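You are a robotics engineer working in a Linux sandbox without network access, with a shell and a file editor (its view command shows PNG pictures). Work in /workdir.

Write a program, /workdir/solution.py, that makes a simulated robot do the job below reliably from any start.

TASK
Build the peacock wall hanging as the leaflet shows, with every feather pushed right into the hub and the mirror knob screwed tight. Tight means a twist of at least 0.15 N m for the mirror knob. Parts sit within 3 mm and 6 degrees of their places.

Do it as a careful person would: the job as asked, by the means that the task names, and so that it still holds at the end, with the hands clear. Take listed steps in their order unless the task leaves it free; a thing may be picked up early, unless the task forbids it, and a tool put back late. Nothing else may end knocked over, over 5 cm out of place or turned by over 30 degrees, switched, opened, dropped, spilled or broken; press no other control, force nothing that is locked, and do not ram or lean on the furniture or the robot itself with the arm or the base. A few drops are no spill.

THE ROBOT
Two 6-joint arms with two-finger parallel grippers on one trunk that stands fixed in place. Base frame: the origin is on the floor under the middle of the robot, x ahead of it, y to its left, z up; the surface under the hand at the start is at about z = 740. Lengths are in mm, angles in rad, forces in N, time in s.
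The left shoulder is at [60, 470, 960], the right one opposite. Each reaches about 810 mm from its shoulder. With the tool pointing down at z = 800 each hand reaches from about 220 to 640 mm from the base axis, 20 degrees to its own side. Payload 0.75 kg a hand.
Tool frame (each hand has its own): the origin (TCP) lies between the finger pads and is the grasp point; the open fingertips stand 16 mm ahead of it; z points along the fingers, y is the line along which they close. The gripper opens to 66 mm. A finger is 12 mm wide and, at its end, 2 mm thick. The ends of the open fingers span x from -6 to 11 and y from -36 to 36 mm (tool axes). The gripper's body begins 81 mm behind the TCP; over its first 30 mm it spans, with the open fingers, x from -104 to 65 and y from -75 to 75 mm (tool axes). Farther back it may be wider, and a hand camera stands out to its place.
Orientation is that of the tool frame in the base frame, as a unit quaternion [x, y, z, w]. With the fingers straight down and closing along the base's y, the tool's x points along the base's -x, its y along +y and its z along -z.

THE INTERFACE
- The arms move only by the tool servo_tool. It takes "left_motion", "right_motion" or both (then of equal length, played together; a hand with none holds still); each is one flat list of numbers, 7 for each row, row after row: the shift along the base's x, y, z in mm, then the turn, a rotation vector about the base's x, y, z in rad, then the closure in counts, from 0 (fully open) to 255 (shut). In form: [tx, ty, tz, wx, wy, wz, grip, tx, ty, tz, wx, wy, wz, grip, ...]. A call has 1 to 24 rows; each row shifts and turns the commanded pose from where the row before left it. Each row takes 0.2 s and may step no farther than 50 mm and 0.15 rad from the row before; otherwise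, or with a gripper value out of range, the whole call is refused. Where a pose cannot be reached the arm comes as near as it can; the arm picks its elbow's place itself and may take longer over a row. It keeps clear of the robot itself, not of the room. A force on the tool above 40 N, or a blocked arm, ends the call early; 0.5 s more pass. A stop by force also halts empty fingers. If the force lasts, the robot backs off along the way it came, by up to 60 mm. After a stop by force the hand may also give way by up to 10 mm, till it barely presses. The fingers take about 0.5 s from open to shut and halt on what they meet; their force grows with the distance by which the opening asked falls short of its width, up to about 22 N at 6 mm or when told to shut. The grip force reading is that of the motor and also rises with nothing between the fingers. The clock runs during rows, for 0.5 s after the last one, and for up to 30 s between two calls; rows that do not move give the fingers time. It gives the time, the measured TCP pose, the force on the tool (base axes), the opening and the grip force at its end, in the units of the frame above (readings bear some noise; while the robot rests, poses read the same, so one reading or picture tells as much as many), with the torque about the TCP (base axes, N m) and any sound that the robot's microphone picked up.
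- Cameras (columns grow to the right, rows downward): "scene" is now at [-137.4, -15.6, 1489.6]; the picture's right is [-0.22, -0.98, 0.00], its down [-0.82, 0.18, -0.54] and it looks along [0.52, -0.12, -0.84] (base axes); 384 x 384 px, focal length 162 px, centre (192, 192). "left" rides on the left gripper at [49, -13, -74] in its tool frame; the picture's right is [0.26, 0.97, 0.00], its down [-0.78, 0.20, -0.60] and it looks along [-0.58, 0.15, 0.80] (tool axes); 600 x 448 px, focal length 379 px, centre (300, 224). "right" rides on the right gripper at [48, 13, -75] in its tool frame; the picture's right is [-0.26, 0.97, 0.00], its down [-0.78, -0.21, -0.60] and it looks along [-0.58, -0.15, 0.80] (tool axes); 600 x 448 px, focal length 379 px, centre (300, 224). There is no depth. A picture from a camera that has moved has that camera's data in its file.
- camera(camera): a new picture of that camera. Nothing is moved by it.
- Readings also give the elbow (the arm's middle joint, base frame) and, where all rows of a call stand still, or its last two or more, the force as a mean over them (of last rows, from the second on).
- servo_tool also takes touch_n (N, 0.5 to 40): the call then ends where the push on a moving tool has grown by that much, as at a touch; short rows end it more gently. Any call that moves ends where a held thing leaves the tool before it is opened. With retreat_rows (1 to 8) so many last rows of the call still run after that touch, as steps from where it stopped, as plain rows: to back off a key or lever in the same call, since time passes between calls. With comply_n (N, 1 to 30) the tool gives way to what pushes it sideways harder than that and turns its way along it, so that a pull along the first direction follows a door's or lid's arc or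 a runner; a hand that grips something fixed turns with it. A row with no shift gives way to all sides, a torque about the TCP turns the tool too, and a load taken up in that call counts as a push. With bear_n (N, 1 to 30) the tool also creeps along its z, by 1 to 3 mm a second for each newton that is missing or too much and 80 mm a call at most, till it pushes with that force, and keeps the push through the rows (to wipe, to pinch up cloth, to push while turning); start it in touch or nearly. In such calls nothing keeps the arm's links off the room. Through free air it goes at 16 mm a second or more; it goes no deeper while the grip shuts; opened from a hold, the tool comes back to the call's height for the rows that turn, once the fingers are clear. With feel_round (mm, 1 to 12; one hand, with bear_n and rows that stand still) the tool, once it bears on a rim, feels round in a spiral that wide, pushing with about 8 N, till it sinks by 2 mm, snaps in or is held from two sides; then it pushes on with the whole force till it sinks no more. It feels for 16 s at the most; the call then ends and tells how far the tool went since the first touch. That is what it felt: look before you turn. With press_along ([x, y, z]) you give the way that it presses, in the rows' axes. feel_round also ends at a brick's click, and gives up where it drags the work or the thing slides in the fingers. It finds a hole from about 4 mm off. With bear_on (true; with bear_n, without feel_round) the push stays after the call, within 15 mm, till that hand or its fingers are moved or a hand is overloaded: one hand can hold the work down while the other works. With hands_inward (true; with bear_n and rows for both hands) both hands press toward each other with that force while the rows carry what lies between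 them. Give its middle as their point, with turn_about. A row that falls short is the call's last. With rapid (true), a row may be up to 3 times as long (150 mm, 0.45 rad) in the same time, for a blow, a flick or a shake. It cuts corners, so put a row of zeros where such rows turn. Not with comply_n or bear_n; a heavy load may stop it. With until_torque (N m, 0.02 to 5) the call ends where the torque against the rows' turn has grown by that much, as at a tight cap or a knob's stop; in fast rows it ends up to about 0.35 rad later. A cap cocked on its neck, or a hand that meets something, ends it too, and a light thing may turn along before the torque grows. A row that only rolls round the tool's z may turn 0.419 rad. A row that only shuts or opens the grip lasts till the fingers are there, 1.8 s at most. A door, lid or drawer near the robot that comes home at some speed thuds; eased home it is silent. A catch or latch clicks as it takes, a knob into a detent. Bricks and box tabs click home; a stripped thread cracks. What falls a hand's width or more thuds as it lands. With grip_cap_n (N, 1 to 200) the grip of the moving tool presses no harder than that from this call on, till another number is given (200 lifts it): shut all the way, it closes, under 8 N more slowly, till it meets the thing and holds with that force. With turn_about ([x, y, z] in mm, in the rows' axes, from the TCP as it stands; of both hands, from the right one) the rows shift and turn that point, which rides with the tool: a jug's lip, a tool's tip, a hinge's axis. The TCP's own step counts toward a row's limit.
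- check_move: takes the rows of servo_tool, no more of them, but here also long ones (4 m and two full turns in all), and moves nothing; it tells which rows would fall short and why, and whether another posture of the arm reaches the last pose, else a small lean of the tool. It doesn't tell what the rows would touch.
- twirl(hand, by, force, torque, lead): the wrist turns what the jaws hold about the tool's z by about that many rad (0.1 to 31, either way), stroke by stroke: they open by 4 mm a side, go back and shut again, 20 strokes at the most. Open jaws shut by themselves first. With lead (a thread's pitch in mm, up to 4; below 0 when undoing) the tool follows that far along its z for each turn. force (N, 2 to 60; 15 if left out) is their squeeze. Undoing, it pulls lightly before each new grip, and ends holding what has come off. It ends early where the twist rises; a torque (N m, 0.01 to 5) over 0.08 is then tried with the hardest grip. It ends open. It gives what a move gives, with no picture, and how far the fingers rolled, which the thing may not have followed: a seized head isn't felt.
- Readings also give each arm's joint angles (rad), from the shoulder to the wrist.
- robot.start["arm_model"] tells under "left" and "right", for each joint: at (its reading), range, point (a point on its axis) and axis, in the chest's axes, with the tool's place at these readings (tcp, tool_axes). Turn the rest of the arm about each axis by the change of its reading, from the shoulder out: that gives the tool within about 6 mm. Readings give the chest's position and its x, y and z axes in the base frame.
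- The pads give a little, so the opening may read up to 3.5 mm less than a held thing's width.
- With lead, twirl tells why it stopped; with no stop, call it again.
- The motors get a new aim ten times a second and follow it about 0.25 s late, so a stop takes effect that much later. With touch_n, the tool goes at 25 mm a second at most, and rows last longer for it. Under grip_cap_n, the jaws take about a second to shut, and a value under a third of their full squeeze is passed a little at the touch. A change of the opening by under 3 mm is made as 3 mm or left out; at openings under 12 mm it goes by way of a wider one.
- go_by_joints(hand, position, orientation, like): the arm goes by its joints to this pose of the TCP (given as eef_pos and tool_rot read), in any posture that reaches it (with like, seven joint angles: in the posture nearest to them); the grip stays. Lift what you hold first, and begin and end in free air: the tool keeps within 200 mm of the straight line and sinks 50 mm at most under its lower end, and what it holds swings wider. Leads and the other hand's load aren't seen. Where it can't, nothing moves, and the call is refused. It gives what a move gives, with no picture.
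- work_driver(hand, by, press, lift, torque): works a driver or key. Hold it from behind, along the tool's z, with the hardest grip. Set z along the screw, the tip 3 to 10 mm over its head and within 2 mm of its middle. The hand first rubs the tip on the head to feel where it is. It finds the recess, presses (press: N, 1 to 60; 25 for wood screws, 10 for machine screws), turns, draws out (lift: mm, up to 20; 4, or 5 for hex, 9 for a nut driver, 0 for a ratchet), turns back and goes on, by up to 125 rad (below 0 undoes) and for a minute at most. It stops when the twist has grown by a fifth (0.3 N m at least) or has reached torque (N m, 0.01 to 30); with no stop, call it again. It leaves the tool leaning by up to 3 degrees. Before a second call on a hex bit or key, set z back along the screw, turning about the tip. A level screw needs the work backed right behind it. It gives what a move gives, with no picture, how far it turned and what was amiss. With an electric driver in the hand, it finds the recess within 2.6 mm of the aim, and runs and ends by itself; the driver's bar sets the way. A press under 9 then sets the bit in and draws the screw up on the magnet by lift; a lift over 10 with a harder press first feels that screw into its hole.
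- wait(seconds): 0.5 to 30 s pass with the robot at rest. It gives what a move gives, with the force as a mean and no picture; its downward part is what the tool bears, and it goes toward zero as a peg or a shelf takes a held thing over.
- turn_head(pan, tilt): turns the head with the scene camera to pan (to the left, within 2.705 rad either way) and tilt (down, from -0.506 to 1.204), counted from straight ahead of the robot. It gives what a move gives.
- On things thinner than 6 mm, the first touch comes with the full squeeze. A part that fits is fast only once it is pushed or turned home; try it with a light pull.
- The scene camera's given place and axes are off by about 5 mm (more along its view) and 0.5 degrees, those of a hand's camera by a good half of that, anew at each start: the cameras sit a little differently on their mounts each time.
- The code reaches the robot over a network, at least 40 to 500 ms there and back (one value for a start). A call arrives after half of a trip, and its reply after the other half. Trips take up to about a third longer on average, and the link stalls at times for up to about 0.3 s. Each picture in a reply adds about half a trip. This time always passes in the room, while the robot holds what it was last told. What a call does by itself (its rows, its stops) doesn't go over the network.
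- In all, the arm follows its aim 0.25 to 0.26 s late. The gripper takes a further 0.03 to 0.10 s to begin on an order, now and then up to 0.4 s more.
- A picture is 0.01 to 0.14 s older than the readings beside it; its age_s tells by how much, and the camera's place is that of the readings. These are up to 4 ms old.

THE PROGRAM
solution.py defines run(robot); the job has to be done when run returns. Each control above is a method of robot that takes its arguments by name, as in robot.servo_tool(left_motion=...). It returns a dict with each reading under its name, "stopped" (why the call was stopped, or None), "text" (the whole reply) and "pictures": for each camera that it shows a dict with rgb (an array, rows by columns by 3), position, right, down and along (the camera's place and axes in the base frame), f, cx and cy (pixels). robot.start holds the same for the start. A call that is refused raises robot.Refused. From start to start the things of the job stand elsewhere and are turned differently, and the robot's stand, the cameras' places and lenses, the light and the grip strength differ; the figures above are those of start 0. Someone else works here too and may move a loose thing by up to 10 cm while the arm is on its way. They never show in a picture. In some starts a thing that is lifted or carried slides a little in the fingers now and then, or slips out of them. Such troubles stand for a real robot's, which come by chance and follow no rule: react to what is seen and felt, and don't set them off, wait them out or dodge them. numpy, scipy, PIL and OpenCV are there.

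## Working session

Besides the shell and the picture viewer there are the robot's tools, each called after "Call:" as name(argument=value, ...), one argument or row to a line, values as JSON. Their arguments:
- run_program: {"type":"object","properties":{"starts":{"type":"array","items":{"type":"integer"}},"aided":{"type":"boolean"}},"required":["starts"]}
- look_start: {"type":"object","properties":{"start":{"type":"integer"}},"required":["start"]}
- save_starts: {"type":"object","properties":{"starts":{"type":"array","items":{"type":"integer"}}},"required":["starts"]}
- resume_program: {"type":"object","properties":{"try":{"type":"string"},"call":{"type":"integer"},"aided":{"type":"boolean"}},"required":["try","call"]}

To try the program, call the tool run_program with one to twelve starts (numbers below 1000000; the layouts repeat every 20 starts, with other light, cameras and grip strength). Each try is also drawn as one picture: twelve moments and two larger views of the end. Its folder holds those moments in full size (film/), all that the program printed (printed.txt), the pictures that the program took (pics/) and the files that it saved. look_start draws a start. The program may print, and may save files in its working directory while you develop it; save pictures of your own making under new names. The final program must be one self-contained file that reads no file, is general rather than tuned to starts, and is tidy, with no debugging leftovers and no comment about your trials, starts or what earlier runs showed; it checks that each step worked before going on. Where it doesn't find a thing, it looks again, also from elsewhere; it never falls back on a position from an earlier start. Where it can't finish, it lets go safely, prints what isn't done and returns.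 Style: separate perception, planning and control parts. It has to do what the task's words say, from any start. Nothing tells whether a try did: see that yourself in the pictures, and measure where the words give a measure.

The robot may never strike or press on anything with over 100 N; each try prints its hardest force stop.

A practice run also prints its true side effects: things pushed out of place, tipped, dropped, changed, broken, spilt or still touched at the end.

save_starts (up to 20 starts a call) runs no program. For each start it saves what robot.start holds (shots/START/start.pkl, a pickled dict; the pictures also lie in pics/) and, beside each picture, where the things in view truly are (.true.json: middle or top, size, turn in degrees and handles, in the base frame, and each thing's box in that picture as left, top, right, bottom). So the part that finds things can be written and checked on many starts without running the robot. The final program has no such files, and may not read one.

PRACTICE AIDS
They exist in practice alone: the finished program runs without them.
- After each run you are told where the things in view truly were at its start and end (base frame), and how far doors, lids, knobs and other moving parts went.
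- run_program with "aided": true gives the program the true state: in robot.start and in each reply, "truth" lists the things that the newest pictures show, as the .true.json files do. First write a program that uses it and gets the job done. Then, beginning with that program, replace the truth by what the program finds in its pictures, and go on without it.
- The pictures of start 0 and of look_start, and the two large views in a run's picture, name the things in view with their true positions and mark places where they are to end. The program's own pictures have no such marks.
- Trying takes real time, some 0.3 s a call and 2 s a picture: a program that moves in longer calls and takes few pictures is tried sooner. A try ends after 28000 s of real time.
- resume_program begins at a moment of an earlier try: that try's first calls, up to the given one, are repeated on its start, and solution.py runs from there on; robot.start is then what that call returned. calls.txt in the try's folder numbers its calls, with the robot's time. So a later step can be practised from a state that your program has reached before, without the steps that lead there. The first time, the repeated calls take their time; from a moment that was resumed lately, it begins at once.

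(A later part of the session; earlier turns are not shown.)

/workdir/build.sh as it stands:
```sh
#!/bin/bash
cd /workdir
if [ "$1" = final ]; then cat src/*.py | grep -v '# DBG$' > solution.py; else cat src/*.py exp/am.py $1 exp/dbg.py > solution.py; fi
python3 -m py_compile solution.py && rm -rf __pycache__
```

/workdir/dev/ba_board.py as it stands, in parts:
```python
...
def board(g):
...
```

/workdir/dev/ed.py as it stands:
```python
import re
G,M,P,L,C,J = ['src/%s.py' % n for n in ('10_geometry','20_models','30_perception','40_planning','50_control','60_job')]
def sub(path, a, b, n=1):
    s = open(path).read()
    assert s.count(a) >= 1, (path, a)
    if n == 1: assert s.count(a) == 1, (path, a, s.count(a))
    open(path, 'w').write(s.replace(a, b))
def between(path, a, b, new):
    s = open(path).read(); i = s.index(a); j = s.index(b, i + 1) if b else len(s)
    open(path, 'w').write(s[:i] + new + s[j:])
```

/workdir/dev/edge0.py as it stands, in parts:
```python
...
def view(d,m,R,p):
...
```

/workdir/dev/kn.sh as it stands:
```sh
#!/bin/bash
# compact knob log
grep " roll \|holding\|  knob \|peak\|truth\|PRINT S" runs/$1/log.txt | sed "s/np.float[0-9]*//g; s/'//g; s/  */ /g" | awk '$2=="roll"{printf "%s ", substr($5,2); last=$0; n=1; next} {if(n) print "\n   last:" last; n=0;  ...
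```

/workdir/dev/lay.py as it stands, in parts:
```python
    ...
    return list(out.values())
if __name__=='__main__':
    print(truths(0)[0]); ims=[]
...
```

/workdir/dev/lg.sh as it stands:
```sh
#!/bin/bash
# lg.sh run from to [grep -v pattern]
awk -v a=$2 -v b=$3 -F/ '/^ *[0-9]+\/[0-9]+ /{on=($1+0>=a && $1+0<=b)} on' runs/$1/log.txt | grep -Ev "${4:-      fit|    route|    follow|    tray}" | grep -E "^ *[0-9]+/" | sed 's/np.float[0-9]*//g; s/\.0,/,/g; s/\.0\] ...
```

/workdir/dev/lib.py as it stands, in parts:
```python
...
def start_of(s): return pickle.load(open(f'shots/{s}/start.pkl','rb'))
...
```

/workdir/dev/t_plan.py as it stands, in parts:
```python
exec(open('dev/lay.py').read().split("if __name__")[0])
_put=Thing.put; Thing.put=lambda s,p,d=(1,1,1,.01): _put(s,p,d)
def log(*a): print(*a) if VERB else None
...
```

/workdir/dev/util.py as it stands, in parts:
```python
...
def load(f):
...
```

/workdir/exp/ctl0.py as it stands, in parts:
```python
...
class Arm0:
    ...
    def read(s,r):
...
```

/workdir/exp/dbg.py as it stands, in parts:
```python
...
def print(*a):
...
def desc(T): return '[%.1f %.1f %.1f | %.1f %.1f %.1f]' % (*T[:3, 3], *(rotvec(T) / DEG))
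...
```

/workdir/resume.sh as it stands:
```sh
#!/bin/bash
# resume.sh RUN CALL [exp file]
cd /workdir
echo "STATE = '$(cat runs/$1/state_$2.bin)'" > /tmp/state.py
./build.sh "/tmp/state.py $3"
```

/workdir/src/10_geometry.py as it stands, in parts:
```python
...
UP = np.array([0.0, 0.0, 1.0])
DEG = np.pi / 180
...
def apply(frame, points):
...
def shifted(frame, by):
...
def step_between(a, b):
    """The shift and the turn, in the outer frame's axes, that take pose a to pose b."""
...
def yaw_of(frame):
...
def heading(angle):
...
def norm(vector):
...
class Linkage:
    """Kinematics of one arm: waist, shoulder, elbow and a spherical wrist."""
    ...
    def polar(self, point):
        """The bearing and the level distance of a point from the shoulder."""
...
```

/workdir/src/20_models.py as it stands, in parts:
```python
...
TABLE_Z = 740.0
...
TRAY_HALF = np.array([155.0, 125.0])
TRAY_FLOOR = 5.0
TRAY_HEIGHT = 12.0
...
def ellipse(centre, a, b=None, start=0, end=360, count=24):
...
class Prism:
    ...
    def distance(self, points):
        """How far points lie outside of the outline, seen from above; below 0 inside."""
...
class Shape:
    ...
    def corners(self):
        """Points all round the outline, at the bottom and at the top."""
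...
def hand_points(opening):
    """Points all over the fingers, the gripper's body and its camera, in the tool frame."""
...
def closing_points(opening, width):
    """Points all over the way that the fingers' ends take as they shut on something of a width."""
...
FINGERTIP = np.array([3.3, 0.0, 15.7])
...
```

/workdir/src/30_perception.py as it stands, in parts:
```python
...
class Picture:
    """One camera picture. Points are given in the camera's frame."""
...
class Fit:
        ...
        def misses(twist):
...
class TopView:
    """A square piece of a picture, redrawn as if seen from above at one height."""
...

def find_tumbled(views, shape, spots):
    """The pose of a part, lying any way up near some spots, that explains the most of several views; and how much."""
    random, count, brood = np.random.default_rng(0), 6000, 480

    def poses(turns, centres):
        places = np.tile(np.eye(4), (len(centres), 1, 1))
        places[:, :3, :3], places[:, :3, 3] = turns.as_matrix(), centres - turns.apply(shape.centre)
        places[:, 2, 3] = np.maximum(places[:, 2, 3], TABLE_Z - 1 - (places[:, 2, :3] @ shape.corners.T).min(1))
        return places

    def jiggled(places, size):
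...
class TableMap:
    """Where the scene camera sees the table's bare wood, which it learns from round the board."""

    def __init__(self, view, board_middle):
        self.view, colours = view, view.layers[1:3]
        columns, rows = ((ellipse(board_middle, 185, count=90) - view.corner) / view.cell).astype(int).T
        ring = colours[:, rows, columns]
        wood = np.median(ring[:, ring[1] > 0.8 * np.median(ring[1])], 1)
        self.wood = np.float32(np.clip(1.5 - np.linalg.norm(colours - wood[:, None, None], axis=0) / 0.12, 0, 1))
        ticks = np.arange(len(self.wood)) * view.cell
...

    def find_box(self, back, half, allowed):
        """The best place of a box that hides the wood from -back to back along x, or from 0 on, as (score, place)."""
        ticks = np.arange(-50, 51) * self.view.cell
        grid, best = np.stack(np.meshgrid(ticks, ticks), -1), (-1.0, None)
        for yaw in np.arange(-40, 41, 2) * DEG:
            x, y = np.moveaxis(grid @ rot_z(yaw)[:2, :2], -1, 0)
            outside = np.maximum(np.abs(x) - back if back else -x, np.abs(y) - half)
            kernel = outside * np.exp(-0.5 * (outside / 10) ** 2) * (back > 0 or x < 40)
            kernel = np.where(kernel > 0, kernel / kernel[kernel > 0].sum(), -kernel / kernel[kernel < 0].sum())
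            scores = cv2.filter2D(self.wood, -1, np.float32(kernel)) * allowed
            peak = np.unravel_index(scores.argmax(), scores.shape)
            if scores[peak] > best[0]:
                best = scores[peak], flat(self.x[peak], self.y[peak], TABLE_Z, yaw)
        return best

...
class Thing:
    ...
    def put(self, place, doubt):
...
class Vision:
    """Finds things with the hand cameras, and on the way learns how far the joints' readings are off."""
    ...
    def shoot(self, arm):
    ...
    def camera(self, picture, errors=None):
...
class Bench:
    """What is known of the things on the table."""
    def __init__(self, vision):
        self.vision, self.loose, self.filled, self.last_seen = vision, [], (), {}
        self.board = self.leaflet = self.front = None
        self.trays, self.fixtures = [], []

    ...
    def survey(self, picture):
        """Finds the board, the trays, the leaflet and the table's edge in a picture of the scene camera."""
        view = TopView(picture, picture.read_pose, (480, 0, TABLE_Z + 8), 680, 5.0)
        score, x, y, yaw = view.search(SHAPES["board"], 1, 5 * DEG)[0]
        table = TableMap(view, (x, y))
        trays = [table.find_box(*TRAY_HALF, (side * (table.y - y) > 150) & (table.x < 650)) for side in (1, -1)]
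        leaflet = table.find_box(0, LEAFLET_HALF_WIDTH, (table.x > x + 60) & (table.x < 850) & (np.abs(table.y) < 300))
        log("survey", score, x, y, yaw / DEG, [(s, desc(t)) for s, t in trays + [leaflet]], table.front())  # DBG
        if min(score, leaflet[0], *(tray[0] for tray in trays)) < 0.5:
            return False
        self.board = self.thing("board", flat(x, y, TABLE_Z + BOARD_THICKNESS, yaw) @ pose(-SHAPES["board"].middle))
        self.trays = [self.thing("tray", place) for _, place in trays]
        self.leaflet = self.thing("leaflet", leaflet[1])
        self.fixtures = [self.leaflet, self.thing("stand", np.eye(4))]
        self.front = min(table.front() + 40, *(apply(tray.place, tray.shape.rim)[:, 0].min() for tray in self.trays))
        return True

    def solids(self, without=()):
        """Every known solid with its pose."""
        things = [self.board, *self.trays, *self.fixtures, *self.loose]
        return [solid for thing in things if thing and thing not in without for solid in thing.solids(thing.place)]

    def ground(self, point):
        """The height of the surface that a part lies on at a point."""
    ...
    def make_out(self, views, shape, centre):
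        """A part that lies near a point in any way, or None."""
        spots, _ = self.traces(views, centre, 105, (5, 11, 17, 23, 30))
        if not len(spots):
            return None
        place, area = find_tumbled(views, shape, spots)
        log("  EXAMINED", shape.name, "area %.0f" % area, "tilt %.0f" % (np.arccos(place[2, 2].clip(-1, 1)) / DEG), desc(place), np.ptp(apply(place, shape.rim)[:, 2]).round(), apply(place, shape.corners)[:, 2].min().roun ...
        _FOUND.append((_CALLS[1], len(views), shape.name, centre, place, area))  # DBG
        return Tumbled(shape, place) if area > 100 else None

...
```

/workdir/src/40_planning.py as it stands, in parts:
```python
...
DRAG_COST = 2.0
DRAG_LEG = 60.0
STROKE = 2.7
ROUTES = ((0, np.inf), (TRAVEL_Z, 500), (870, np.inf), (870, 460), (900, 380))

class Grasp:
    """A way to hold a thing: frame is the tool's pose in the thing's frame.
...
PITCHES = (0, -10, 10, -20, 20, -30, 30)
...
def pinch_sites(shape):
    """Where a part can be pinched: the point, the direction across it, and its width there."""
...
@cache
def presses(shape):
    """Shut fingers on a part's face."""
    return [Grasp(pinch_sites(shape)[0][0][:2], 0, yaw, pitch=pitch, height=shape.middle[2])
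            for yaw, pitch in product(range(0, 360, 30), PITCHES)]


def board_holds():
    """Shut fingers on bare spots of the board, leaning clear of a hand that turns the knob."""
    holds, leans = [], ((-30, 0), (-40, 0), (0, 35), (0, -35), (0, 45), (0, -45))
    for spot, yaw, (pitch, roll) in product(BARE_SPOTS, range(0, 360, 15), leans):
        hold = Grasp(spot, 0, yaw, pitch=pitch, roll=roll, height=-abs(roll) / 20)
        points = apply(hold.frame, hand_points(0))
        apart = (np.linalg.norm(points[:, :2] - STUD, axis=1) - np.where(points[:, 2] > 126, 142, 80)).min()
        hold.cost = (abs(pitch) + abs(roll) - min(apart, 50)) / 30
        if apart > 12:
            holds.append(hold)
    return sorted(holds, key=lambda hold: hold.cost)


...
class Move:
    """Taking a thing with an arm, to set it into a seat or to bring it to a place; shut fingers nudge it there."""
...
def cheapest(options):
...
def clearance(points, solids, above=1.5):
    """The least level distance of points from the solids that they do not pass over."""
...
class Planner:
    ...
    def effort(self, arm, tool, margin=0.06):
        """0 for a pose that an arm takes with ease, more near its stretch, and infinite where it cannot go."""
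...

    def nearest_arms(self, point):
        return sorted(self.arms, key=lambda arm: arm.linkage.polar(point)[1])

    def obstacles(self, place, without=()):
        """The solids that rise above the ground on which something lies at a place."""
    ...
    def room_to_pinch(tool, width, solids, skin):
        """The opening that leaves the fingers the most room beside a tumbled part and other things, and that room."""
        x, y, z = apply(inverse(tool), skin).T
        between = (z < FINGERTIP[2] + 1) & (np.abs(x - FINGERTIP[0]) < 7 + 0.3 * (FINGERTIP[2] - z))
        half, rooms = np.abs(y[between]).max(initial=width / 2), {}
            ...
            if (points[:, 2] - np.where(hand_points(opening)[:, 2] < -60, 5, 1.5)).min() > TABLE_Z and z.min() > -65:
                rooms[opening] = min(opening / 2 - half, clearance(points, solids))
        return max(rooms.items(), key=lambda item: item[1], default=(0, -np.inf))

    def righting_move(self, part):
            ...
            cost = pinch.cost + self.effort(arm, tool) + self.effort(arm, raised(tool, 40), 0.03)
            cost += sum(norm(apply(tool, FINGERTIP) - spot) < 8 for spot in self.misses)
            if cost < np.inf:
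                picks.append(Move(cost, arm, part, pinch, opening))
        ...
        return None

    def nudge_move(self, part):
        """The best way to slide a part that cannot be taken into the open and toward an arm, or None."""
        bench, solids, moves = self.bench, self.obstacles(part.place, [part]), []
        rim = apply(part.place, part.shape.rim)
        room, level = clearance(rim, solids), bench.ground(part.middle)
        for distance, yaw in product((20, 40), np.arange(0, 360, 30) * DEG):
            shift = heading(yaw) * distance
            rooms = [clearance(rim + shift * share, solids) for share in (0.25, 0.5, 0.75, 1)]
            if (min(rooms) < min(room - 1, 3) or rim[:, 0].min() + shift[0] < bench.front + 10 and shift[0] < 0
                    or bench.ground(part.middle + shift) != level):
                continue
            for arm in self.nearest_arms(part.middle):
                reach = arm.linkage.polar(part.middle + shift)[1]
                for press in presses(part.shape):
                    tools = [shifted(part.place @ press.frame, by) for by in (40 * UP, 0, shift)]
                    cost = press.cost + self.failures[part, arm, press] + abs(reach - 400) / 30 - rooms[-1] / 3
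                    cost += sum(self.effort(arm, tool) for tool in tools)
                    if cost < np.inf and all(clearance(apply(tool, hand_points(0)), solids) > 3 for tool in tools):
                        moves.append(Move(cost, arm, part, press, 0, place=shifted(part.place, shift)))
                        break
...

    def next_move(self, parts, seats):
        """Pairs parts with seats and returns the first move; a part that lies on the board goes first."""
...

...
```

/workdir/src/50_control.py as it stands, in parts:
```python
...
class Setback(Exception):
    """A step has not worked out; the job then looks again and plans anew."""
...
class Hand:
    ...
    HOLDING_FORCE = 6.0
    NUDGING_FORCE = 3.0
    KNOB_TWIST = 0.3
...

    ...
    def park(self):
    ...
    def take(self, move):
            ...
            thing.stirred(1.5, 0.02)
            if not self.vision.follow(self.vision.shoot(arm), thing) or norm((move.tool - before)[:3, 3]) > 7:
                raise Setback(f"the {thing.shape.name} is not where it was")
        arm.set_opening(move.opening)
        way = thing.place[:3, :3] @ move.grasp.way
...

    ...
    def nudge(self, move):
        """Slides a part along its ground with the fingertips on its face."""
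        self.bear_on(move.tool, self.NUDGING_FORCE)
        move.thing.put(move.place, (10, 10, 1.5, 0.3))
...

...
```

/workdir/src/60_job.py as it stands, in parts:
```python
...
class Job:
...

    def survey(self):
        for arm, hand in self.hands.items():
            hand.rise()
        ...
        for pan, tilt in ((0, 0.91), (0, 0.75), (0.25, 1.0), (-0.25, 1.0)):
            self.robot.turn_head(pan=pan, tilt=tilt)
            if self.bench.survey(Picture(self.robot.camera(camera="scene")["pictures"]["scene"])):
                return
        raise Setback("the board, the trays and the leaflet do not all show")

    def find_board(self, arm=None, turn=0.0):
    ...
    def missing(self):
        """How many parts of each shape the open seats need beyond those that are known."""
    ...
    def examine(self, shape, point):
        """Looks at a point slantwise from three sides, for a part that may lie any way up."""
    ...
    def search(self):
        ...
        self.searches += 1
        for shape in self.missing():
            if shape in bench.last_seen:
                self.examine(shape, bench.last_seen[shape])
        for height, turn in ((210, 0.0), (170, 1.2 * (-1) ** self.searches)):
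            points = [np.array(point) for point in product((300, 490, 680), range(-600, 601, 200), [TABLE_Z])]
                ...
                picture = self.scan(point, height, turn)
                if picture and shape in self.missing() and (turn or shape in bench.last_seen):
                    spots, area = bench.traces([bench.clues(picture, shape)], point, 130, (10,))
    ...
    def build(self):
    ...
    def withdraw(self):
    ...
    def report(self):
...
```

```bash
cd /workdir && cat > /tmp/e.py <<'E'
exec(open('dev/ed.py').read())
between(L, '''@cache
def presses(shape):''', 'def board_holds():', '''def pushes(shape, yaw):
    """Shut fingers behind a part that is to slide in a direction: on its ground, or on a tray's rim."""
    line = pinch_sites(shape)[0][0] - np.outer(np.arange(0, 120, 0.5), heading(yaw * DEG))
    gaps = shape.solids[0][0].distance(line)
    for (height, gap), flip, pitch in product(((0, 7.5), (TRAY_HEIGHT - TRAY_FLOOR, 4.8)), (90, -90), PITCHES):
        yield Grasp(line[np.argmax(gaps > gap), :2], 0, yaw + flip, height / 7, pitch=pitch, height=height)


''')
between(L, '    def nudge_move(self, part):', '    def next_move(self, parts, seats):', '''    def nudge_move(self, part):
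        """The best way to slide a part that cannot be taken into the open and toward an arm, or None."""
        bench, solids, moves = self.bench, self.obstacles(part.place, [part]), []
        rim = apply(part.place, part.shape.rim)
        for yaw in range(0, 360, 15):
            shift = part.place[:3, :3] @ heading(yaw * DEG) * NUDGE
            rooms = [clearance(rim + shift * share, solids) for share in (0, 0.25, 0.5, 0.75, 1)]
            if (min(rooms) < min(rooms[0] - 1, 3) or shift[0] < 0 and rim[:, 0].min() + shift[0] < bench.front + 10
                    or bench.ground(part.middle + shift) != bench.ground(part.middle)):
                continue
            for push, arm in product(pushes(part.shape, yaw), self.arms):
                tools = [shifted(part.place @ push.frame, by) for by in (0, shift, 40 * UP)]
                cost = push.cost + self.misses_near(tools[0]) + sum(self.effort(arm, tool) for tool in tools)
                cost += abs(arm.linkage.polar(part.middle + shift)[1] - 400) / 30 - rooms[-1] / 3
                if cost < np.inf and all(clearance(apply(tool, hand_points(0)), solids, -1) > 2 for tool in tools):
                    moves.append(Move(cost, arm, part, push, 0, place=shifted(part.place, shift)))
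        return cheapest(moves)

''')
sub(L, 'DRAG_LEG = 60.0\n', 'DRAG_LEG = 60.0\nNUDGE = 30.0\n')
sub(L, '''            cost += sum(norm(apply(tool, FINGERTIP) - spot) < 8 for spot in self.misses)
''', '''            cost += self.misses_near(tool)
''')
sub(L, '''    def nearest_arms(self, point):''', '''    def misses_near(self, tool):
        """How often the fingers have been at about this spot in vain."""
        return sum(norm(apply(tool, FINGERTIP) - spot) < 8 for spot in self.misses)

    def nearest_arms(self, point):''')
sub(L, '''                rooms[opening] = min(opening / 2 - half, clearance(points, solids))
''', '''                rooms[opening] = min(opening / 2 - half, clearance(points, solids),
                                     clearance(apply(tool, closing_points(opening, width)), solids, 0) + 1)
''')
sub(C, 'NUDGING_FORCE = 3.0', 'NUDGING_FORCE = 1.5')
sub(C, '''        """Slides a part along its ground with the fingertips on its face."""
''', '''        """Pushes a part along its ground."""
        self.planner.misses.append(apply(move.tool, FINGERTIP))
''')
# resting height of tumbled parts
sub(P, '''def find_tumbled(views, shape, spots):
    """The pose of a part, lying any way up near some spots, that explains the most of several views; and how much."""
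''', '''def find_tumbled(views, shape, spots, ceiling):
    """The pose of a part, lying any way up near some spots, that explains the most of several views; and how much.

    Its lowest point is no higher than ceiling.
    """
''')
sub(P, '''        places[:, 2, 3] = np.maximum(places[:, 2, 3], TABLE_Z - 1 - (places[:, 2, :3] @ shape.corners.T).min(1))
''', '''        lowest = (places[:, 2, :3] @ shape.corners.T).min(1)
        places[:, 2, 3] = np.clip(places[:, 2, 3] + lowest, TABLE_Z - 1, ceiling) - lowest
''')
sub(P, '''        place, area = find_tumbled(views, shape, spots)
''', '''        place, area = find_tumbled(views, shape, spots, TABLE_Z + (50 if any(map(self.board.covers, spots)) else 17))
''')
# trays can be found again
between(P, '''    """Where the scene camera sees the table's bare wood''', '    def find_box(', '''    """Where the scene camera sees the table's bare wood."""

    def __init__(self, view, tint_of_wood):
        unlike = np.linalg.norm(view.layers[1:3] - tint_of_wood[:, None, None], axis=0)
        self.view, self.wood = view, np.float32(np.clip(1.5 - unlike / 0.12, 0, 1))
        ticks = np.arange(len(self.wood)) * view.cell
        self.x, self.y = np.meshgrid(ticks + view.corner[0], ticks + view.corner[1])

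    @staticmethod
    def overview(picture):
        return TopView(picture, picture.read_pose, (480, 0, TABLE_Z + 8), 680, 5.0)

    @staticmethod
    def tint_round(view, board_middle):
        columns, rows = ((ellipse(board_middle, 185, count=90) - view.corner) / view.cell).astype(int).T
        ring = view.layers[1:3, rows, columns]
        return np.median(ring[:, ring[1] > 0.8 * np.median(ring[1])], 1)

''')
sub(P, '''        view = TopView(picture, picture.read_pose, (480, 0, TABLE_Z + 8), 680, 5.0)
        score,''', '''        view = TableMap.overview(picture)
        score,''')
sub(P, '''        table = TableMap(view, (x, y))
''', '''        self.tint_of_wood = TableMap.tint_round(view, (x, y))
        table = TableMap(view, self.tint_of_wood)
''')
sub(P, 'self.board = self.leaflet = self.front = None', 'self.board = self.leaflet = self.front = self.tint_of_wood = None')
sub(P, '''    def solids(self, without=()):
''', '''    def resurvey(self, picture):
        """Notes where a tray is now, if a picture of the scene camera shows that it has been moved."""
        table = TableMap(TableMap.overview(picture), self.tint_of_wood)
        for tray in self.trays:
            x, y, _ = tray.middle
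            score, place = table.find_box(*TRAY_HALF, np.hypot(table.x - x, table.y - y) < 150)
            log("resurvey", round(score, 2), desc(place), desc(tray.place))  # DBG
            if score > 0.5 and norm(step_between(tray.place, place) * (1, 1, 0, 0, 0, 200)) > 25:
                tray.put(place, (30, 30, 2, 0.3))

    def solids(self, without=()):
''')
sub(J, '''            self.robot.turn_head(pan=pan, tilt=tilt)
            if self.bench.survey(Picture(self.robot.camera(camera="scene")["pictures"]["scene"])):
                return
        raise Setback("the board, the trays and the leaflet do not all show")
''', '''            self.robot.turn_head(pan=pan, tilt=tilt)
            if self.bench.survey(self.overview()):
                return
        raise Setback("the board, the trays and the leaflet do not all show")
''')
sub(J, '''            self.vision.shoot(arm)
            hand.park()
''', '''            self.vision.shoot(arm)
            hand.park()
''')
sub(J, '''    def survey(self):
''', '''    def overview(self):
        """A picture of the whole table, with the hands out of the way."""
        for hand in self.hands.values():
            hand.park()
        return Picture(self.robot.camera(camera="scene")["pictures"]["scene"])

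    def survey(self):
''')
sub(J, '''        for shape in self.missing():
            if shape in bench.last_seen:
                self.examine(shape, bench.last_seen[shape])
''', '''        if any(self.fumbles[shape] > 1 for shape in self.missing()):
            bench.resurvey(self.overview())
        tracked = [shape for shape in self.missing() if shape in bench.last_seen and self.fumbles[shape] % 4 < 3]
        for shape in tracked:
            self.examine(shape, bench.last_seen[shape])
''')
sub(J, '(turn or shape in bench.last_seen)', '(turn or shape in tracked)')
E
python3 /tmp/e.py && ./build.sh && python3 dev/t_plan.py "[19]"; grep -n "def put" -A8 src/30_perception.py; python3 dev/t_found.py 031_start1:all 031_start3:all 031_start8:all plan 2>&1 | cut -c1-100 > /tmp/after.txt; diff <(cut -c1-75 /tmp/before.txt) <(cut -c1-75 /tmp/after.txt) | grep '^>' 
```

```text
19 Dr[-40, 7] Dr[-40, 10] Dr[-40, 0] r0/0.0 r10/1.4 r10/1.6 r20/3.1 | l0/0.0 l0/0.0 l0/0.1 l10/1.1 Rl30 r20/3.1 | r0/0.0 Nr[-6, -29] r-6/0.4 | r-0/0.0 | r0/0.0 | Kright 7s
401:    def put(self, place, doubt):
402-        self.belief.reset(self, [*place[:3, 3], yaw_of(place)], doubt)
403-        return self
404-
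405-    def turn_to(self, yaw):
406-        self.belief.mean[self.belief.slots[self][3]] = yaw
407-
408-    def stirred(self, shift=3.0, turn=0.04):
409-        self.belief.loosen(self, (shift, shift, 0.05, turn))
> 1 22 short area 580 tilt 90 (88) [ 5. -1.  0.] r w10/28 lean 15 cost 1.7 ->
> 1 31 long  area 410 tilt 37 (40) [3. 1. 1.] l w7/25 lean 33 cost 1.6 -> lea
> 1 34 long  area 1485 tilt 1 (1) [ 4. -2. -1.] l w30/48 lean 0 cost 1.1 -> l
> 1 43 knob area 565 tilt 89 (83) [ 6. -1.  0.] r w27/45 lean 18 cost 1.2 -> 
> 1 52 right area 1270 tilt 0 (1) [ 5. -0. -0.] r w42/60 lean 0 cost 0.6 -> l
> 1 58 body area 2250 tilt 13 (13) [ 6. -0. -1.] r w16/34 lean 20 cost 0.9 ->
> 1 61 body area 2460 tilt 1 (1) [ 6.  0. -1.] r w16/34 lean 1 cost 0.7 -> le
> 1 70 short area 602 tilt 0 (0) [ 5. -0. -1.] r w24/42 lean 0 cost 0.8 -> le
> 1 100 body area 796 tilt 164 (163) [ 5. -1. -1.] r w16/34 lean 19 cost 6.7 
> 1 103 body area 1948 tilt 0 (0) [5. 1. 0.] r w16/34 lean 0 cost 0.2 -> lean
> 3 25 short area 196 tilt 178 (178) [-1. -0.  2.] r w7/19 lean 30 cost 8.5 -
> 3 64 short area 231 tilt 0 (7) [157. -39.  -5.] NO MOVE 1.3s
> 3 68 body area 2046 tilt 1 (2) [1. 0. 1.] r w40/58 lean 0 cost 0.5 -> lean 
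> 3 74 long  area 726 tilt 89 (88) [-4.  0.  1.] l w10/28 lean 1 cost 1.4 -> 
> 3 261 body area 2089 tilt 1 (1) [ 0.  0. -0.] r w40/58 lean 1 cost 1.0 -> l
> 3 335 short area 471 tilt 75 (82) [-4.  1.  2.] r w10/28 lean 21 cost 2.0 -
> 3 406 body area 2060 tilt 1 (1) [0. 1. 1.] r w40/58 lean 1 cost 0.5 -> lean
> 3 486 left  area 334 tilt 178 (176) [-2. -1.  2.] r w42/60 lean 15 cost 8.3
> 3 551 left  area 396 tilt 178 (179) [-4. -0.  1.] r w40/58 lean 30 cost 8.0
> 3 554 body area 2056 tilt 1 (0) [-2.  2.  1.] r w40/58 lean 1 cost 0.5 -> l
> 3 622 right area 461 tilt 10 (95) [-1.  2.  1.] r w42/60 lean 0 cost 0.8 ->
> 3 625 left  area 710 tilt 2 (3) [-2. -2.  1.] r w44/56 lean 30 cost 6.2 -> 
> 3 686 body area 2020 tilt 1 (4) [-2.  2.  1.] r w40/58 lean 0 cost 0.5 -> l
```

```bash
cd /workdir && ls runs/033_start19 | grep state_ | sed 's/state_//; s/.bin//' | sort -n | tr '\n' ' '; ls runs/033_start19/pics | grep scene; cat > /tmp/t.py <<'E'
exec(open('dev/lay.py').read().split("if __name__")[0])
import json
from PIL import Image
def log(*a): print(*a)
def desc(T): return '[%.1f %.1f %.1f | %.1f]' % (*T[:3, 3], yaw_of(T)/DEG)
import glob
f=sorted(glob.glob('runs/033_start19/pics/*scene.json'))[-1]
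d=json.load(open(f)); d['rgb']=np.array(Image.open(f.replace('.json','.png')).convert('RGB'))
class FakeArm:
    def __init__(s,S,side): s.side=side; s.linkage=Linkage(S,side); s.offsets=np.zeros(6); s.joints=np.zeros(6)
S=start_of(19); B=Bench(Vision(None,[FakeArm(S,h) for h in('left','right')]))
p=Picture(d); B.survey(p); print(B.tint_of_wood.tolist()); B.resurvey(p)
E
python3 /tmp/t.py
```

```text
39 52 65 78 92 105 130 160 186 192 232 257 282 306 324 351 364 377 410 432 439 441 448 450 457 459 466 468 475 477 484 486 493 495 502 515 537 563 592 622 642 668 694 721 755 776 788 829 842 877 889 914 944 980 1006 1062 1091 1119 1147 1175 1189 1201 1226 1252 1279 1293 1321 1348 1375 1403 1430 1455 1483 1511 1538 1565 1593 1621 1649 1676 1703 1730 1749 1761 1788 000_scene.json
000_scene.png
009_scene.json
009_scene.png
survey 0.7269490361213684 490.0 -15.0 355.0 [(np.float32(0.9546047), '[470.0 315.0 740.0 | 4.0]'), (np.float32(0.89779794), '[475.0 -355.0 740.0 | 4.0]'), (np.float32(0.94754875), '[670.0 -30.0 740.0 | -2.0]')] 225.0
[0.16842786967754364, 0.34344854950904846]
resurvey 0.95 [470.0 315.0 740.0 | 4.0] [470.0 315.0 740.0 | 4.0]
resurvey 0.9 [475.0 -355.0 740.0 | 4.0] [475.0 -355.0 740.0 | 4.0]
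```

```bash
cd /workdir && cat > /tmp/r19.py <<'E'
MAX_CALLS = 760
def resumed(job):
    job.bench.tint_of_wood = np.array([0.168, 0.343])
    job.build(); job.withdraw(); job.report()
E
./resume.sh 033_start19 432 /tmp/r19.py
```

```text
(no output)
```

Call:
resume_program(
  try="033_start19",
  call=432,
  aided=true,
)

```text
start 19: the program ran to its end; ended at 1339 s after 329 calls; force stops 0; side effects: pc board is still touched; picture: runs/034_start19/film.png
truly, at the start (base frame, mm): peacock board middle [496.0, -16.0, 766.0], turned -6.0 degrees; long feather middle [368.0, 312.0, 750.0], turned -87.0 degrees; short feather middle [381.0, -281.0, 750.0], turned 3.0 degrees; long feather middle [425.0, 315.0, 750.0], turned -87.0 degrees; short feather middle [383.0, -340.0, 750.0], turned 162.0 degrees; long feather middle [483.0, 318.0, 750.0], turned -87.0 degrees; short feather middle [387.0, -393.0, 750.0], turned 3.0 degrees; long feather middle [541.0, 322.0, 750.0], turned -87.0 degrees; short feather middle [391.0, -449.0, 750.0], turned 3.0 degrees; long feather middle [742.0, 288.0, 745.0], turned 136.0 degrees; peacock wing middle [494.0, -309.0, 750.0], turned -87.0 degrees; peacock wing middle [584.0, -255.0, 750.0], turned -162.0 degrees; peacock body middle [566.0, -422.0, 750.0], turned -87.0 degrees; long feather tray middle [483.0, 318.0, 746.0], turned -87.0 degrees; peacock piece tray middle [485.0, -359.0, 746.0], turned -87.0 degrees
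truly, at the end (base frame, mm): peacock board middle [387.0, -9.0, 766.0], turned -4.0 degrees; long feather middle [390.0, 32.0, 755.0], turned 87.0 degrees; short feather middle [332.0, -18.0, 755.0], turned 146.0 degrees; long feather middle [302.0, -33.0, 755.0], turned 166.0 degrees; short feather middle [366.0, 8.0, 755.0], turned 108.0 degrees; long feather middle [443.0, 8.0, 755.0], turned 46.0 degrees; short feather middle [410.0, 6.0, 755.0], turned 67.0 degrees; long feather middle [335.0, 16.0, 755.0], turned 126.0 degrees; long feather middle [469.0, -44.0, 755.0], turned 6.0 degrees; peacock wing middle [353.0, -68.0, 770.0], turned -4.0 degrees; peacock wing middle [415.0, -73.0, 770.0], turned -4.0 degrees; peacock body middle [387.0, -39.0, 780.0], turned -3.0 degrees; mirror knob middle [384.0, -65.0, 792.0], turned -95.0 degrees; long feather tray middle [483.0, 318.0, 746.0], turned -87.0 degrees; peacock piece tray middle [486.0, -359.0, 746.0], turned -87.0 degrees; peacock leaflet middle [790.0, -36.0, 873.0], turned -92.0 degrees
 761/052 too many calls
{} moves 4 [761, 52] real 1241 cpu 22
```

```bash
cd /workdir && dev/lg.sh 034_start19 432 530 "      fit|    route|    follow|    tray|check|in hand|carry|feel" 140 | head -50; dev/kn.sh 034_start19 | cut -c1-200 | tail -32
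```

```text
 434/001 review 0 shortF [-0.3 -0.3 -0.0 | -0.0 0.0 -0.1] error 0.4
 434/001 review 1 shortF [0.1 -0.2 -0.0 | 0.0 0.0 1.2] error 0.8
 434/001 review 3 shortF [-0.5 -0.4 -0.0 | 0.0 0.0 -0.1] error 0.5
 436/002 review 2 shortF [-0.0 -0.5 -0.0 | 0.0 0.0 2.6] error 1.3
 438/003 review 0 shortF [-0.2 -0.3 -0.0 | -0.0 0.0 -0.1] error 0.5
 438/003 review 1 shortF [0.2 -0.3 -0.0 | 0.0 0.0 1.3] error 0.9
 438/003 review 3 shortF [-0.4 -0.4 -0.0 | 0.0 0.0 -0] error 0.5
 438/003 review 4 longF [-0.2 -0.0 -0.0 | 0.0 0.0 -0.4] error 0.5
 438/003 review 5 longF [-0.2 -0.4 -0.0 | 0.0 0.0 0.1] error 0.4
 440/004 review 2 shortF [0.1 -0.5 -0.0 | 0.0 0.0 2.7] error 1.3
 440/004 review 6 longF [0.4 -0.3 -0.0 | -0.0 0.0 0.4] error 0.9
 440/004 review 8 longF [-0.5 -0.3 -0.0 | 0.0 0.0 -0.4] error 0.7
 442/005 review 7 longF [0.3 -0.1 -0.0 | -0.0 0.0 -0.3] error 0.9
 442/005 MOVE right right wing [622.0 -258.6 744.7 | -0.0 -0.0 -162.1] w0 lean(-9 5) cost -1.3 [615.7 -287.9 744.7 | -0.0 -0.0 -162.1] 
 444/006 observe [('right wing', [586, -252, 754], -162)]
 447/006 holding [591.7 -226.5 766.9 | 177.4 -17.9 15.5] [-1.6 -1.9 2.1 | -0.5 0.6 0] [-8.7, -3.7, 14.5]
 449/006 MOVE right right wing [615.7 -287.9 744.7 | -0.0 -0.0 -162.1] w44 lean(0 0) cost 0.6 seat 9 
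 451/007 observe [('right wing', [582, -276, 755], -164)]
 455/008 down [-0.3 0.1 -0.0 | 0.0 -0.2 0.1] 62
 456/008 grip 41.4 44
 462/010 sight [1.4 -2.6 38.2 | -0.5 1.8 -0.7] board moved [0.2 0.1 -0.0 | 0.0 0.0 0.1]
 464/011 sight [-0.4 -0.2 13.7 | -0.2 0.5 -0.2] board moved [0.2 0.1 0.0 | 0.0 0.0 0]
 466/012 sight [-4.1 0.9 8.3 | 1.2 -1.7 7.2] board moved [-0.9 -0.1 0.0 | 0.0 0.0 -0.3]
 473/013 sight [-0.1 -0.3 6.2 | 1.3 3.1 0.1] board moved [0.1 -0.2 0.0 | 0.0 0.0 0.1]
 475/014 sight [-0.9 0.0 0.7 | 0.6 -0.1 0.1] board moved [-0.4 0.2 -0.0 | 0.0 0.0 -0]
 480/015 review 9 right wing [-0.5 -0.5 -1.3 | 0.0 -0.6 0.1] error 0.7
 482/016 review 0 shortF [0.2 -0.2 -0.0 | -0.0 0.0 0.1] error 0.7
 482/016 review 1 shortF [0.6 -0.4 -0.0 | 0.0 0.0 1.6] error 1.2
 482/016 review 3 shortF [-0.4 -0.3 -0.0 | 0.0 0.0 -0.2] error 0.4
 482/016 review 4 longF [-0.1 0.1 -0.0 | 0.0 0.0 -0.2] error 0.4
 482/016 review 5 longF [0.0 -0.1 -0.0 | 0.0 0.0 0.2] error 0.5
 482/016 review 6 longF [0.7 -0.4 -0.0 | 0.0 0.0 0.6] error 1.2
 482/016 review 9 right wing [-0.0 -0.1 -0.5 | -0.1 -0.1 0.1] error 0.1
 482/016 review 10 left wing [0.3 -0.0 -1.0 | 0.1 -0.2 -0.4] error 0.3
 484/017 review 2 shortF [0.1 -0.5 -0.0 | 0.0 0.0 2.5] error 1.2
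 484/017 review 8 longF [-0.4 -0.3 -0.0 | 0.0 0.0 -0.2] error 0.5
 486/018 review 7 longF [0.2 -0.3 -0.0 | 0.0 0.0 -0.1] error 0.8
 486/018 MOVE right body [554.3 -418.6 746.1 | 0.0 0.0 -86.5] w40 lean(-0 -0) cost 0.0 seat 11 
 488/019 observe [('body', [568, -419, 756], -86)]
 492/020 down [2.2 -0.2 1.2 | -0.1 -0.6 -0] 58
 493/020 grip 38.9 40
 498/022 sight [-1.1 0.6 32.7 | 0.2 0.0 0.1] board moved [-0.6 -0.5 -0.0 | 0.0 0.0 -0]
 500/023 sight [-0.3 -0.4 24.4 | 0.1 0.0 0] board moved [-0.0 0.2 0.0 | 0.0 0.0 -0]
 502/024 sight [-0.1 -0.5 13.7 | 0.2 -0.1 -0.1] board moved [-0.2 -0.2 -0.0 | 0.0 0.0 0]
 504/025 sight [0.2 -0.4 13.5 | 0.1 -0.1 -0] board moved [0.3 -0.1 0.0 | 0.0 0.0 -0]
 506/026 sight [0.3 0.4 5.9 | 0.1 -0.2 -0] board moved [-0.1 0.4 -0.0 | 0.0 0.0 0]
 508/027 sight [0.3 0.5 -0.1 | -0.1 0.4 0.2] board moved [-0.2 -0.1 -0.0 | 0.0 0.0 0]
 513/028 review 11 body [0.3 0.4 0.3 | -0.4 0.2 0.1] error 0.6
 515/029 review 0 shortF [-0.2 -0.3 -0.0 | -0.0 0.0 0] error 0.5
 515/029 review 1 shortF [0.4 -0.3 -0.0 | 0.0 0.0 1.5] error 1.0
 447/006 holding [591.7 -226.5 766.9 | 177.4 -17.9 15.5] [-1.6 -1.9 2.1 | -0.5 0.6 0.0] [-8.7, -3.7, 14.5]
 559/044 holding [439.0 84.3 764.5 | 86.3 -116.2 31.4] [-0.8 1.1 -0.4 | -0.1 0.3 -0.1] [-1.3, 3.4, 20.2]
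 562/045 knob [-0.5 -0.2 6.1 | -0.3 0.8 -0.0] board moved [0.7 -0.1 0.0 | 0.0 0.0 -0.1]
.08 .05 .08 .10 .07 .12 .11 .10 .10 
   last: 573/045 roll 5.40 twist 0.10 [5.9, 6.1, -7.0] 24.6 [-0.3 0.4 -1.2 | 0.2 0.1 -0.0]
 578/046 knob [-0.5 -0.1 5.1 | -0.1 0.7 0.0] board moved [0.2 -0.2 -0.0 | 0.0 0.0 -0.2]
.08 .06 .12 .12 .09 .07 .13 .09 .09 
   last: 589/046 roll 5.40 twist 0.09 [1.5, 1.6, -4.8] 24.6 [0.1 -0.8 -0.8 | -0.1 0.1 0.0]
 594/047 knob [-0.4 -0.1 4.7 | -0.2 0.9 -0.0] board moved [-0.4 -0.7 -0.0 | 0.0 0.0 -0.4]
.13 .11 .10 .12 .08 .09 .14 .12 .09 
   last: 605/047 roll 5.40 twist 0.09 [5.0, 6.8, -5.6] 24.8 [-0.5 0.1 -0.9 | -0.2 -0.2 0.5]
 610/048 knob [-0.4 -0.1 3.5 | 0.1 0.5 -0.0] board moved [0.3 0.3 -0.0 | 0.0 0.0 -0.1]
.11 .11 .13 .08 .09 .09 .16 .12 .07 
   last: 621/048 roll 5.40 twist 0.07 [5.9, 7.2, -6.5] 24.8 [-0.5 -0.3 -0.8 | 0.0 -0.1 -0.2]
 626/049 knob [-0.4 -0.1 2.7 | -0.0 0.8 0.0] board moved [0.5 -0.4 0.0 | 0.0 0.0 -0.0]
.13 .15 .11 .12 .12 .11 .12 .13 .12 .13 .05 .09 .07 .15 .13 .11 .08 .09 .11 .13 .13 .12 .13 .09 .07 .13 .09 .11 .12 .13 .11 .09 .15 .08 .08 .11 
   last: 664/049 roll 5.40 twist 0.11 [-1.9, -3.1, 2.2] 24.6 [0.4 0.2 -0.3 | -0.0 -0.2 0.0]
 669/050 knob [-0.3 -0.2 1.9 | -0.2 0.4 0.0] board moved [0.4 0.4 0.0 | 0.0 0.0 -0.1]
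.12 .08 .13 .12 .13 .12 .13 .08 .13 .08 .08 .11 .15 .10 .10 .13 .13 .10 .11 .10 .10 .14 .10 .08 .15 .12 .12 .13 .14 .09 .09 .12 .08 .12 .10 .11 
   last: 707/050 roll 5.40 twist 0.11 [-2.8, -6.2, -5.9] 24.6 [-0.3 0.0 -0.3 | -0.2 -0.2 -0.3]
 712/051 knob [-0.5 -0.1 0.6 | -0.1 0.7 -0.0] board moved [-0.4 0.1 0.0 | 0.0 0.0 -0.2]
.08 .11 .14 .08 .13 .14 .14 .11 .12 .13 .08 .11 .12 .08 .04 .06 .05 .11 .11 .12 .10 .14 .08 .15 .08 .14 .10 .07 .15 .14 .14 .13 .25 .25 .15 .13 
   last: 750/051 roll 5.40 twist 0.13 [-5.4, -7.6, 0.7] 24.8 [-1.3 -0.3 -0.2 | -0.1 0.1 -0.4]
 755/052 knob [-0.4 0.1 -0.1 | 0.0 0.9 -0.0] board moved [-1.9 -0.1 -0.0 | 0.0 0.0 -0.7]
.39 .48 
   last: 759/052 roll 0.30 twist 0.48 [-3.3, -6.4, 0.1] 25.1 [1.7 -0.1 0.1 | -0.1 -0.1 0.6]
```

```bash
cd /workdir && cat > /tmp/r19.py <<'E'
MAX_CALLS = 1260
def resumed(job):
    job.bench.tint_of_wood = np.array([0.168, 0.343])
    job.build(); job.withdraw(); job.report()
E
./resume.sh 033_start19 1119 /tmp/r19.py; for a in "5 395 425" "8 560 630"; do set -- $a; echo "== $1"; dev/lg.sh 033_start$1 $2 $3 "      fit|    route|    follow|    tray|check|in hand|feel|review" 150; done
```

```text
== 5
 396/128 sight [0.5 0.2 -1.1 | -0.2 0.2 0] board moved [-0.3 0.1 0.0 | 0.0 0.0 -0.2]
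 401/129 MOVE right right wing [585.7 -180.3 745.4 | -0.0 -0.0 -135.7] w40 lean(-6 8) cost 0.8 seat 9 
 403/130 observe [('right wing', [552, -190, 755], -135)]
 407/131 down [-0.1 0.1 -1.2 | -0.1 0.2 -0.1] 58
 408/131 grip 38.8 40
 410/132 carry [782, 782, 782, 780, 778, 776, 775, 775, 775, 775, 775, 775, 776, 776, 780, 780, 780, 781, 784, 784, 786, 787, 788, 788, 788, 788, 787,
 415/133 sight [-0.2 -1.3 42.2 | -0.5 0.2 -0] board moved [0.0 0.0 -0.0 | 0.0 0.0 -0.1]
 417/134 sight [-1.7 -0.4 14.2 | 0.0 -0.2 -0.1] board moved [0.3 0.0 -0.0 | 0.0 0.0 0.1]
 419/135 sight [-0.3 0.9 9.1 | 0.6 -0.5 -0.1] board moved [-0.1 -0.0 -0.0 | 0.0 0.0 -0.1]
 419/135 PRINT Setback: a pose is out of reach
== 8
 567/163 MOVE right body [494.4 -335.3 744.9 | 0.0 0.0 -89.8] w16 lean(0 -20) cost 2.8 seat 11 
 570/164 observe [('body', [508, -337, 756], -90), ('knob', [401, -336, 757], -160)]
 574/165 down [1.8 1.0 0.2 | 0.1 -0.3 -0.2] 34
 575/165 grip 16.0 16
 577/166 carry [785, 785, 785, 785, 785, 787, 789, 791, 791, 791, 791, 791, 793, 794, 783, 783, 784, 785, 791, 793, 793, 792, 793, 792, 801, 800, 799,
 581/167 sight [-1.2 -1.9 26.9 | -0.4 0.2 -2.5] board moved [-0.1 -0.1 0.1 | 0.0 0.0 -0]
 583/168 sight [1.7 2.1 24.0 | 0.7 -0.3 -0] board moved [0.2 -0.0 0.0 | 0.0 0.0 -0.1]
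 585/169 sight [0.1 -0.4 13.6 | -9.7 0.5 -0.8] board moved [-0.1 0.1 -0.0 | 0.0 0.0 0.1]
 585/169 PRINT Setback: a pose is out of reach
 604/176 EXAMINED body area 1777 tilt 23 [384.5 78.5 787.9 | -23.8 22.7 -156.5] 38.0 764.0
 604/176 righting 112 600 [(0.6), (0.6), (0.6)]
 604/176 MOVE left body [384.5 78.5 787.9 | -23.8 22.7 -156.5] w40 lean(0 19) cost 0.6 [575.5 151.1 740.0 | -0.0 -0.0 -90] TUMBLED
 609/176 down [-0.6 0.9 -0.4 | 0.2 0.4 0.1] 58
 610/176 grip 38.8 40
 611/176 carry [834, 834, 834, 830, 829, 827, 828, 829, 832, 834, 836, 841, 845, 847, 849, 849, 841, 836, 836, 835, 827, 818, 811, 811, 815, 813, 810,
 616/176 release [574.2 152.0 744.0 | -2.6 2.8 -90.2] [-1.3 1.0 -1.0 | 0.1 0.2 -0.2]
 626/179 EXAMINED body area 2109 tilt 1 [573.1 150.9 742.1 | -0.4 0.5 -89] 1.0 741.0
 626/179 MOVE left body [573.1 150.9 740.0 | 0.0 0.0 -89] w40 lean(0 10) cost 0.4 seat 11 
 628/180 observe [('body', [587, 150, 750], -88)]
```

Call:
resume_program(
  try="033_start19",
  call=1119,
  aided=true,
)

```text
start 19: the program ran to its end; ended at 2655 s after 142 calls; force stops 0; side effects: pc board is still touched; pc knob is still touched; picture: runs/035_start19/film.png
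truly, at the start (base frame, mm): peacock board middle [496.0, -16.0, 766.0], turned -6.0 degrees; long feather middle [368.0, 312.0, 750.0], turned -87.0 degrees; short feather middle [381.0, -281.0, 750.0], turned 3.0 degrees; long feather middle [425.0, 315.0, 750.0], turned -87.0 degrees; short feather middle [383.0, -340.0, 750.0], turned 162.0 degrees; long feather middle [483.0, 318.0, 750.0], turned -87.0 degrees; short feather middle [387.0, -393.0, 750.0], turned 3.0 degrees; long feather middle [541.0, 322.0, 750.0], turned -87.0 degrees; short feather middle [391.0, -449.0, 750.0], turned 3.0 degrees; long feather middle [742.0, 288.0, 745.0], turned 136.0 degrees; peacock wing middle [494.0, -309.0, 750.0], turned -87.0 degrees; peacock wing middle [584.0, -255.0, 750.0], turned -162.0 degrees; peacock body middle [566.0, -422.0, 750.0], turned -87.0 degrees; long feather tray middle [483.0, 318.0, 746.0], turned -87.0 degrees; peacock piece tray middle [485.0, -359.0, 746.0], turned -87.0 degrees
truly, at the end (base frame, mm): peacock board middle [386.0, -12.0, 766.0], turned -4.0 degrees; long feather middle [388.0, 29.0, 755.0], turned 87.0 degrees; short feather middle [330.0, -21.0, 755.0], turned 147.0 degrees; long feather middle [299.0, -37.0, 755.0], turned 167.0 degrees; short feather middle [365.0, 6.0, 755.0], turned 107.0 degrees; long feather middle [443.0, 6.0, 755.0], turned 46.0 degrees; short feather middle [409.0, 4.0, 755.0], turned 69.0 degrees; long feather middle [332.0, 12.0, 755.0], turned 127.0 degrees; short feather middle [441.0, -28.0, 755.0], turned 25.0 degrees; long feather middle [468.0, -48.0, 755.0], turned 5.0 degrees; peacock wing middle [351.0, -71.0, 770.0], turned -5.0 degrees; peacock wing middle [413.0, -75.0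, 770.0], turned -4.0 degrees; peacock body middle [385.0, -42.0, 780.0], turned -4.0 degrees; mirror knob middle [382.0, -68.0, 796.0], turned -101.0 degrees; long feather tray middle [483.0, 318.0, 746.0], turned -87.0 degrees; peacock piece tray middle [379.0, -312.0, 746.0], turned -137.0 degrees
1199/035 the board does not show
1261/045 too many calls
{'refit short feather': 1} moves 2 [1261, 45] real 419 cpu 20
```

```bash
cd /workdir && dev/lg.sh 035_start19 1119 1215 "      fit|    route|    tray|check|in hand|feel|review|carry|roll" 130 | head -70
```

```text
1121/001 follow board 389 518
1123/002 follow board 386 511
1125/003 follow board 387 521
1127/004 follow board 376 513
1129/005 follow board 377 499
1131/006 follow board 379 514
1133/007 follow board 380 514
1135/008 follow board 379 500
1137/009 follow board 395 523
1139/010 follow board 387 515
1141/011 follow board 380 495
1143/012 resurvey 0.95 [470.0 315.0 740.0 | 0.0 0.0 4] [486.3 335.6 738.3 | 0.0 0.0 3.5]
1143/012 resurvey 0.53 [370.0 -310.0 740.0 | 0.0 0.0 -40] [490.3 -355.5 739.8 | 0.0 0.0 3.5]
1150/015 EXAMINED knob area 0 tilt 149 [630.1 -238.8 771.7 | -23.0 -169.2 47.7] 14.0 753.0
1152/016 observe []
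1152/016 traces knob 0 [[ 360. -530. 750.]]
1154/017 observe []
1154/017 traces knob 0 [[ 550. -530. 750.]]
1156/018 observe []
1156/018 traces knob 0 [[ 360. -637. 750.]]
1158/019 observe []
1158/019 traces knob 0 [[ 360. -330. 750.]]
1160/020 observe []
1160/020 traces knob 0 [[ 550. -637. 750.]]
1162/021 observe [('knob', [315, -334, 758], -2)]
1162/021 MOVE right knob [315.0 -333.8 744.2 | 0.0 0.0 -1.8] w27 lean(0 -0) cost 0.0 seat 12 
1164/022 observe [('knob', [315, -334, 759], -2)]
1166/023 follow knob 61 79
1168/023 down [-0.3 -0.2 -0.3 | -0.8 0.8 0.1] 45
1169/023 grip 26.0 27
1174/025 follow board 160 250
1174/025 sight [-0.5 -1.6 22.9 | -1.0 1.1 0.5] board moved [-0.1 0.1 0.0 | 0.0 0.0 -0]
1176/026 follow board 164 253
1176/026 sight [0.6 -0.7 18.4 | -0.7 0.2 0.4] board moved [-0.1 0.1 -0.0 | 0.0 0.0 0.1]
1178/027 follow board 149 251
1178/027 sight [-0.2 0.3 6.0 | 0.1 1.6 0.7] board moved [-0.2 -0.2 -0.0 | 0.0 0.0 -0.5]
1183/028 follow board 306 459
1185/029 follow board 380 585
1185/029 RETRY refit shortF
1187/030 follow board 363 567
1189/031 follow board 354 546
1189/031 MOVE left shortF [399.3 -18.8 751.5 | 0.0 0.0 69.2] w24 lean(-10 -0) cost 1.0 seat 1 
1192/032 observe [('shortF', [411, 11, 760], 70)]
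1194/033 follow shortF 101 115
1196/033 down [-0.3 -0.2 0.5 | 0.2 0.3 -0.1] 32
1197/033 grip 22.5 24
1198/034 follow board 92 196
1199/035 follow board 94 194
1199/035 PRINT Setback: the board does not show
1204/036 follow board 346 565
1207/037 follow board 378 584
1209/038 follow board 361 568
1211/039 follow board 351 543
1213/040 follow board 375 582
1215/041 follow board 358 562
```

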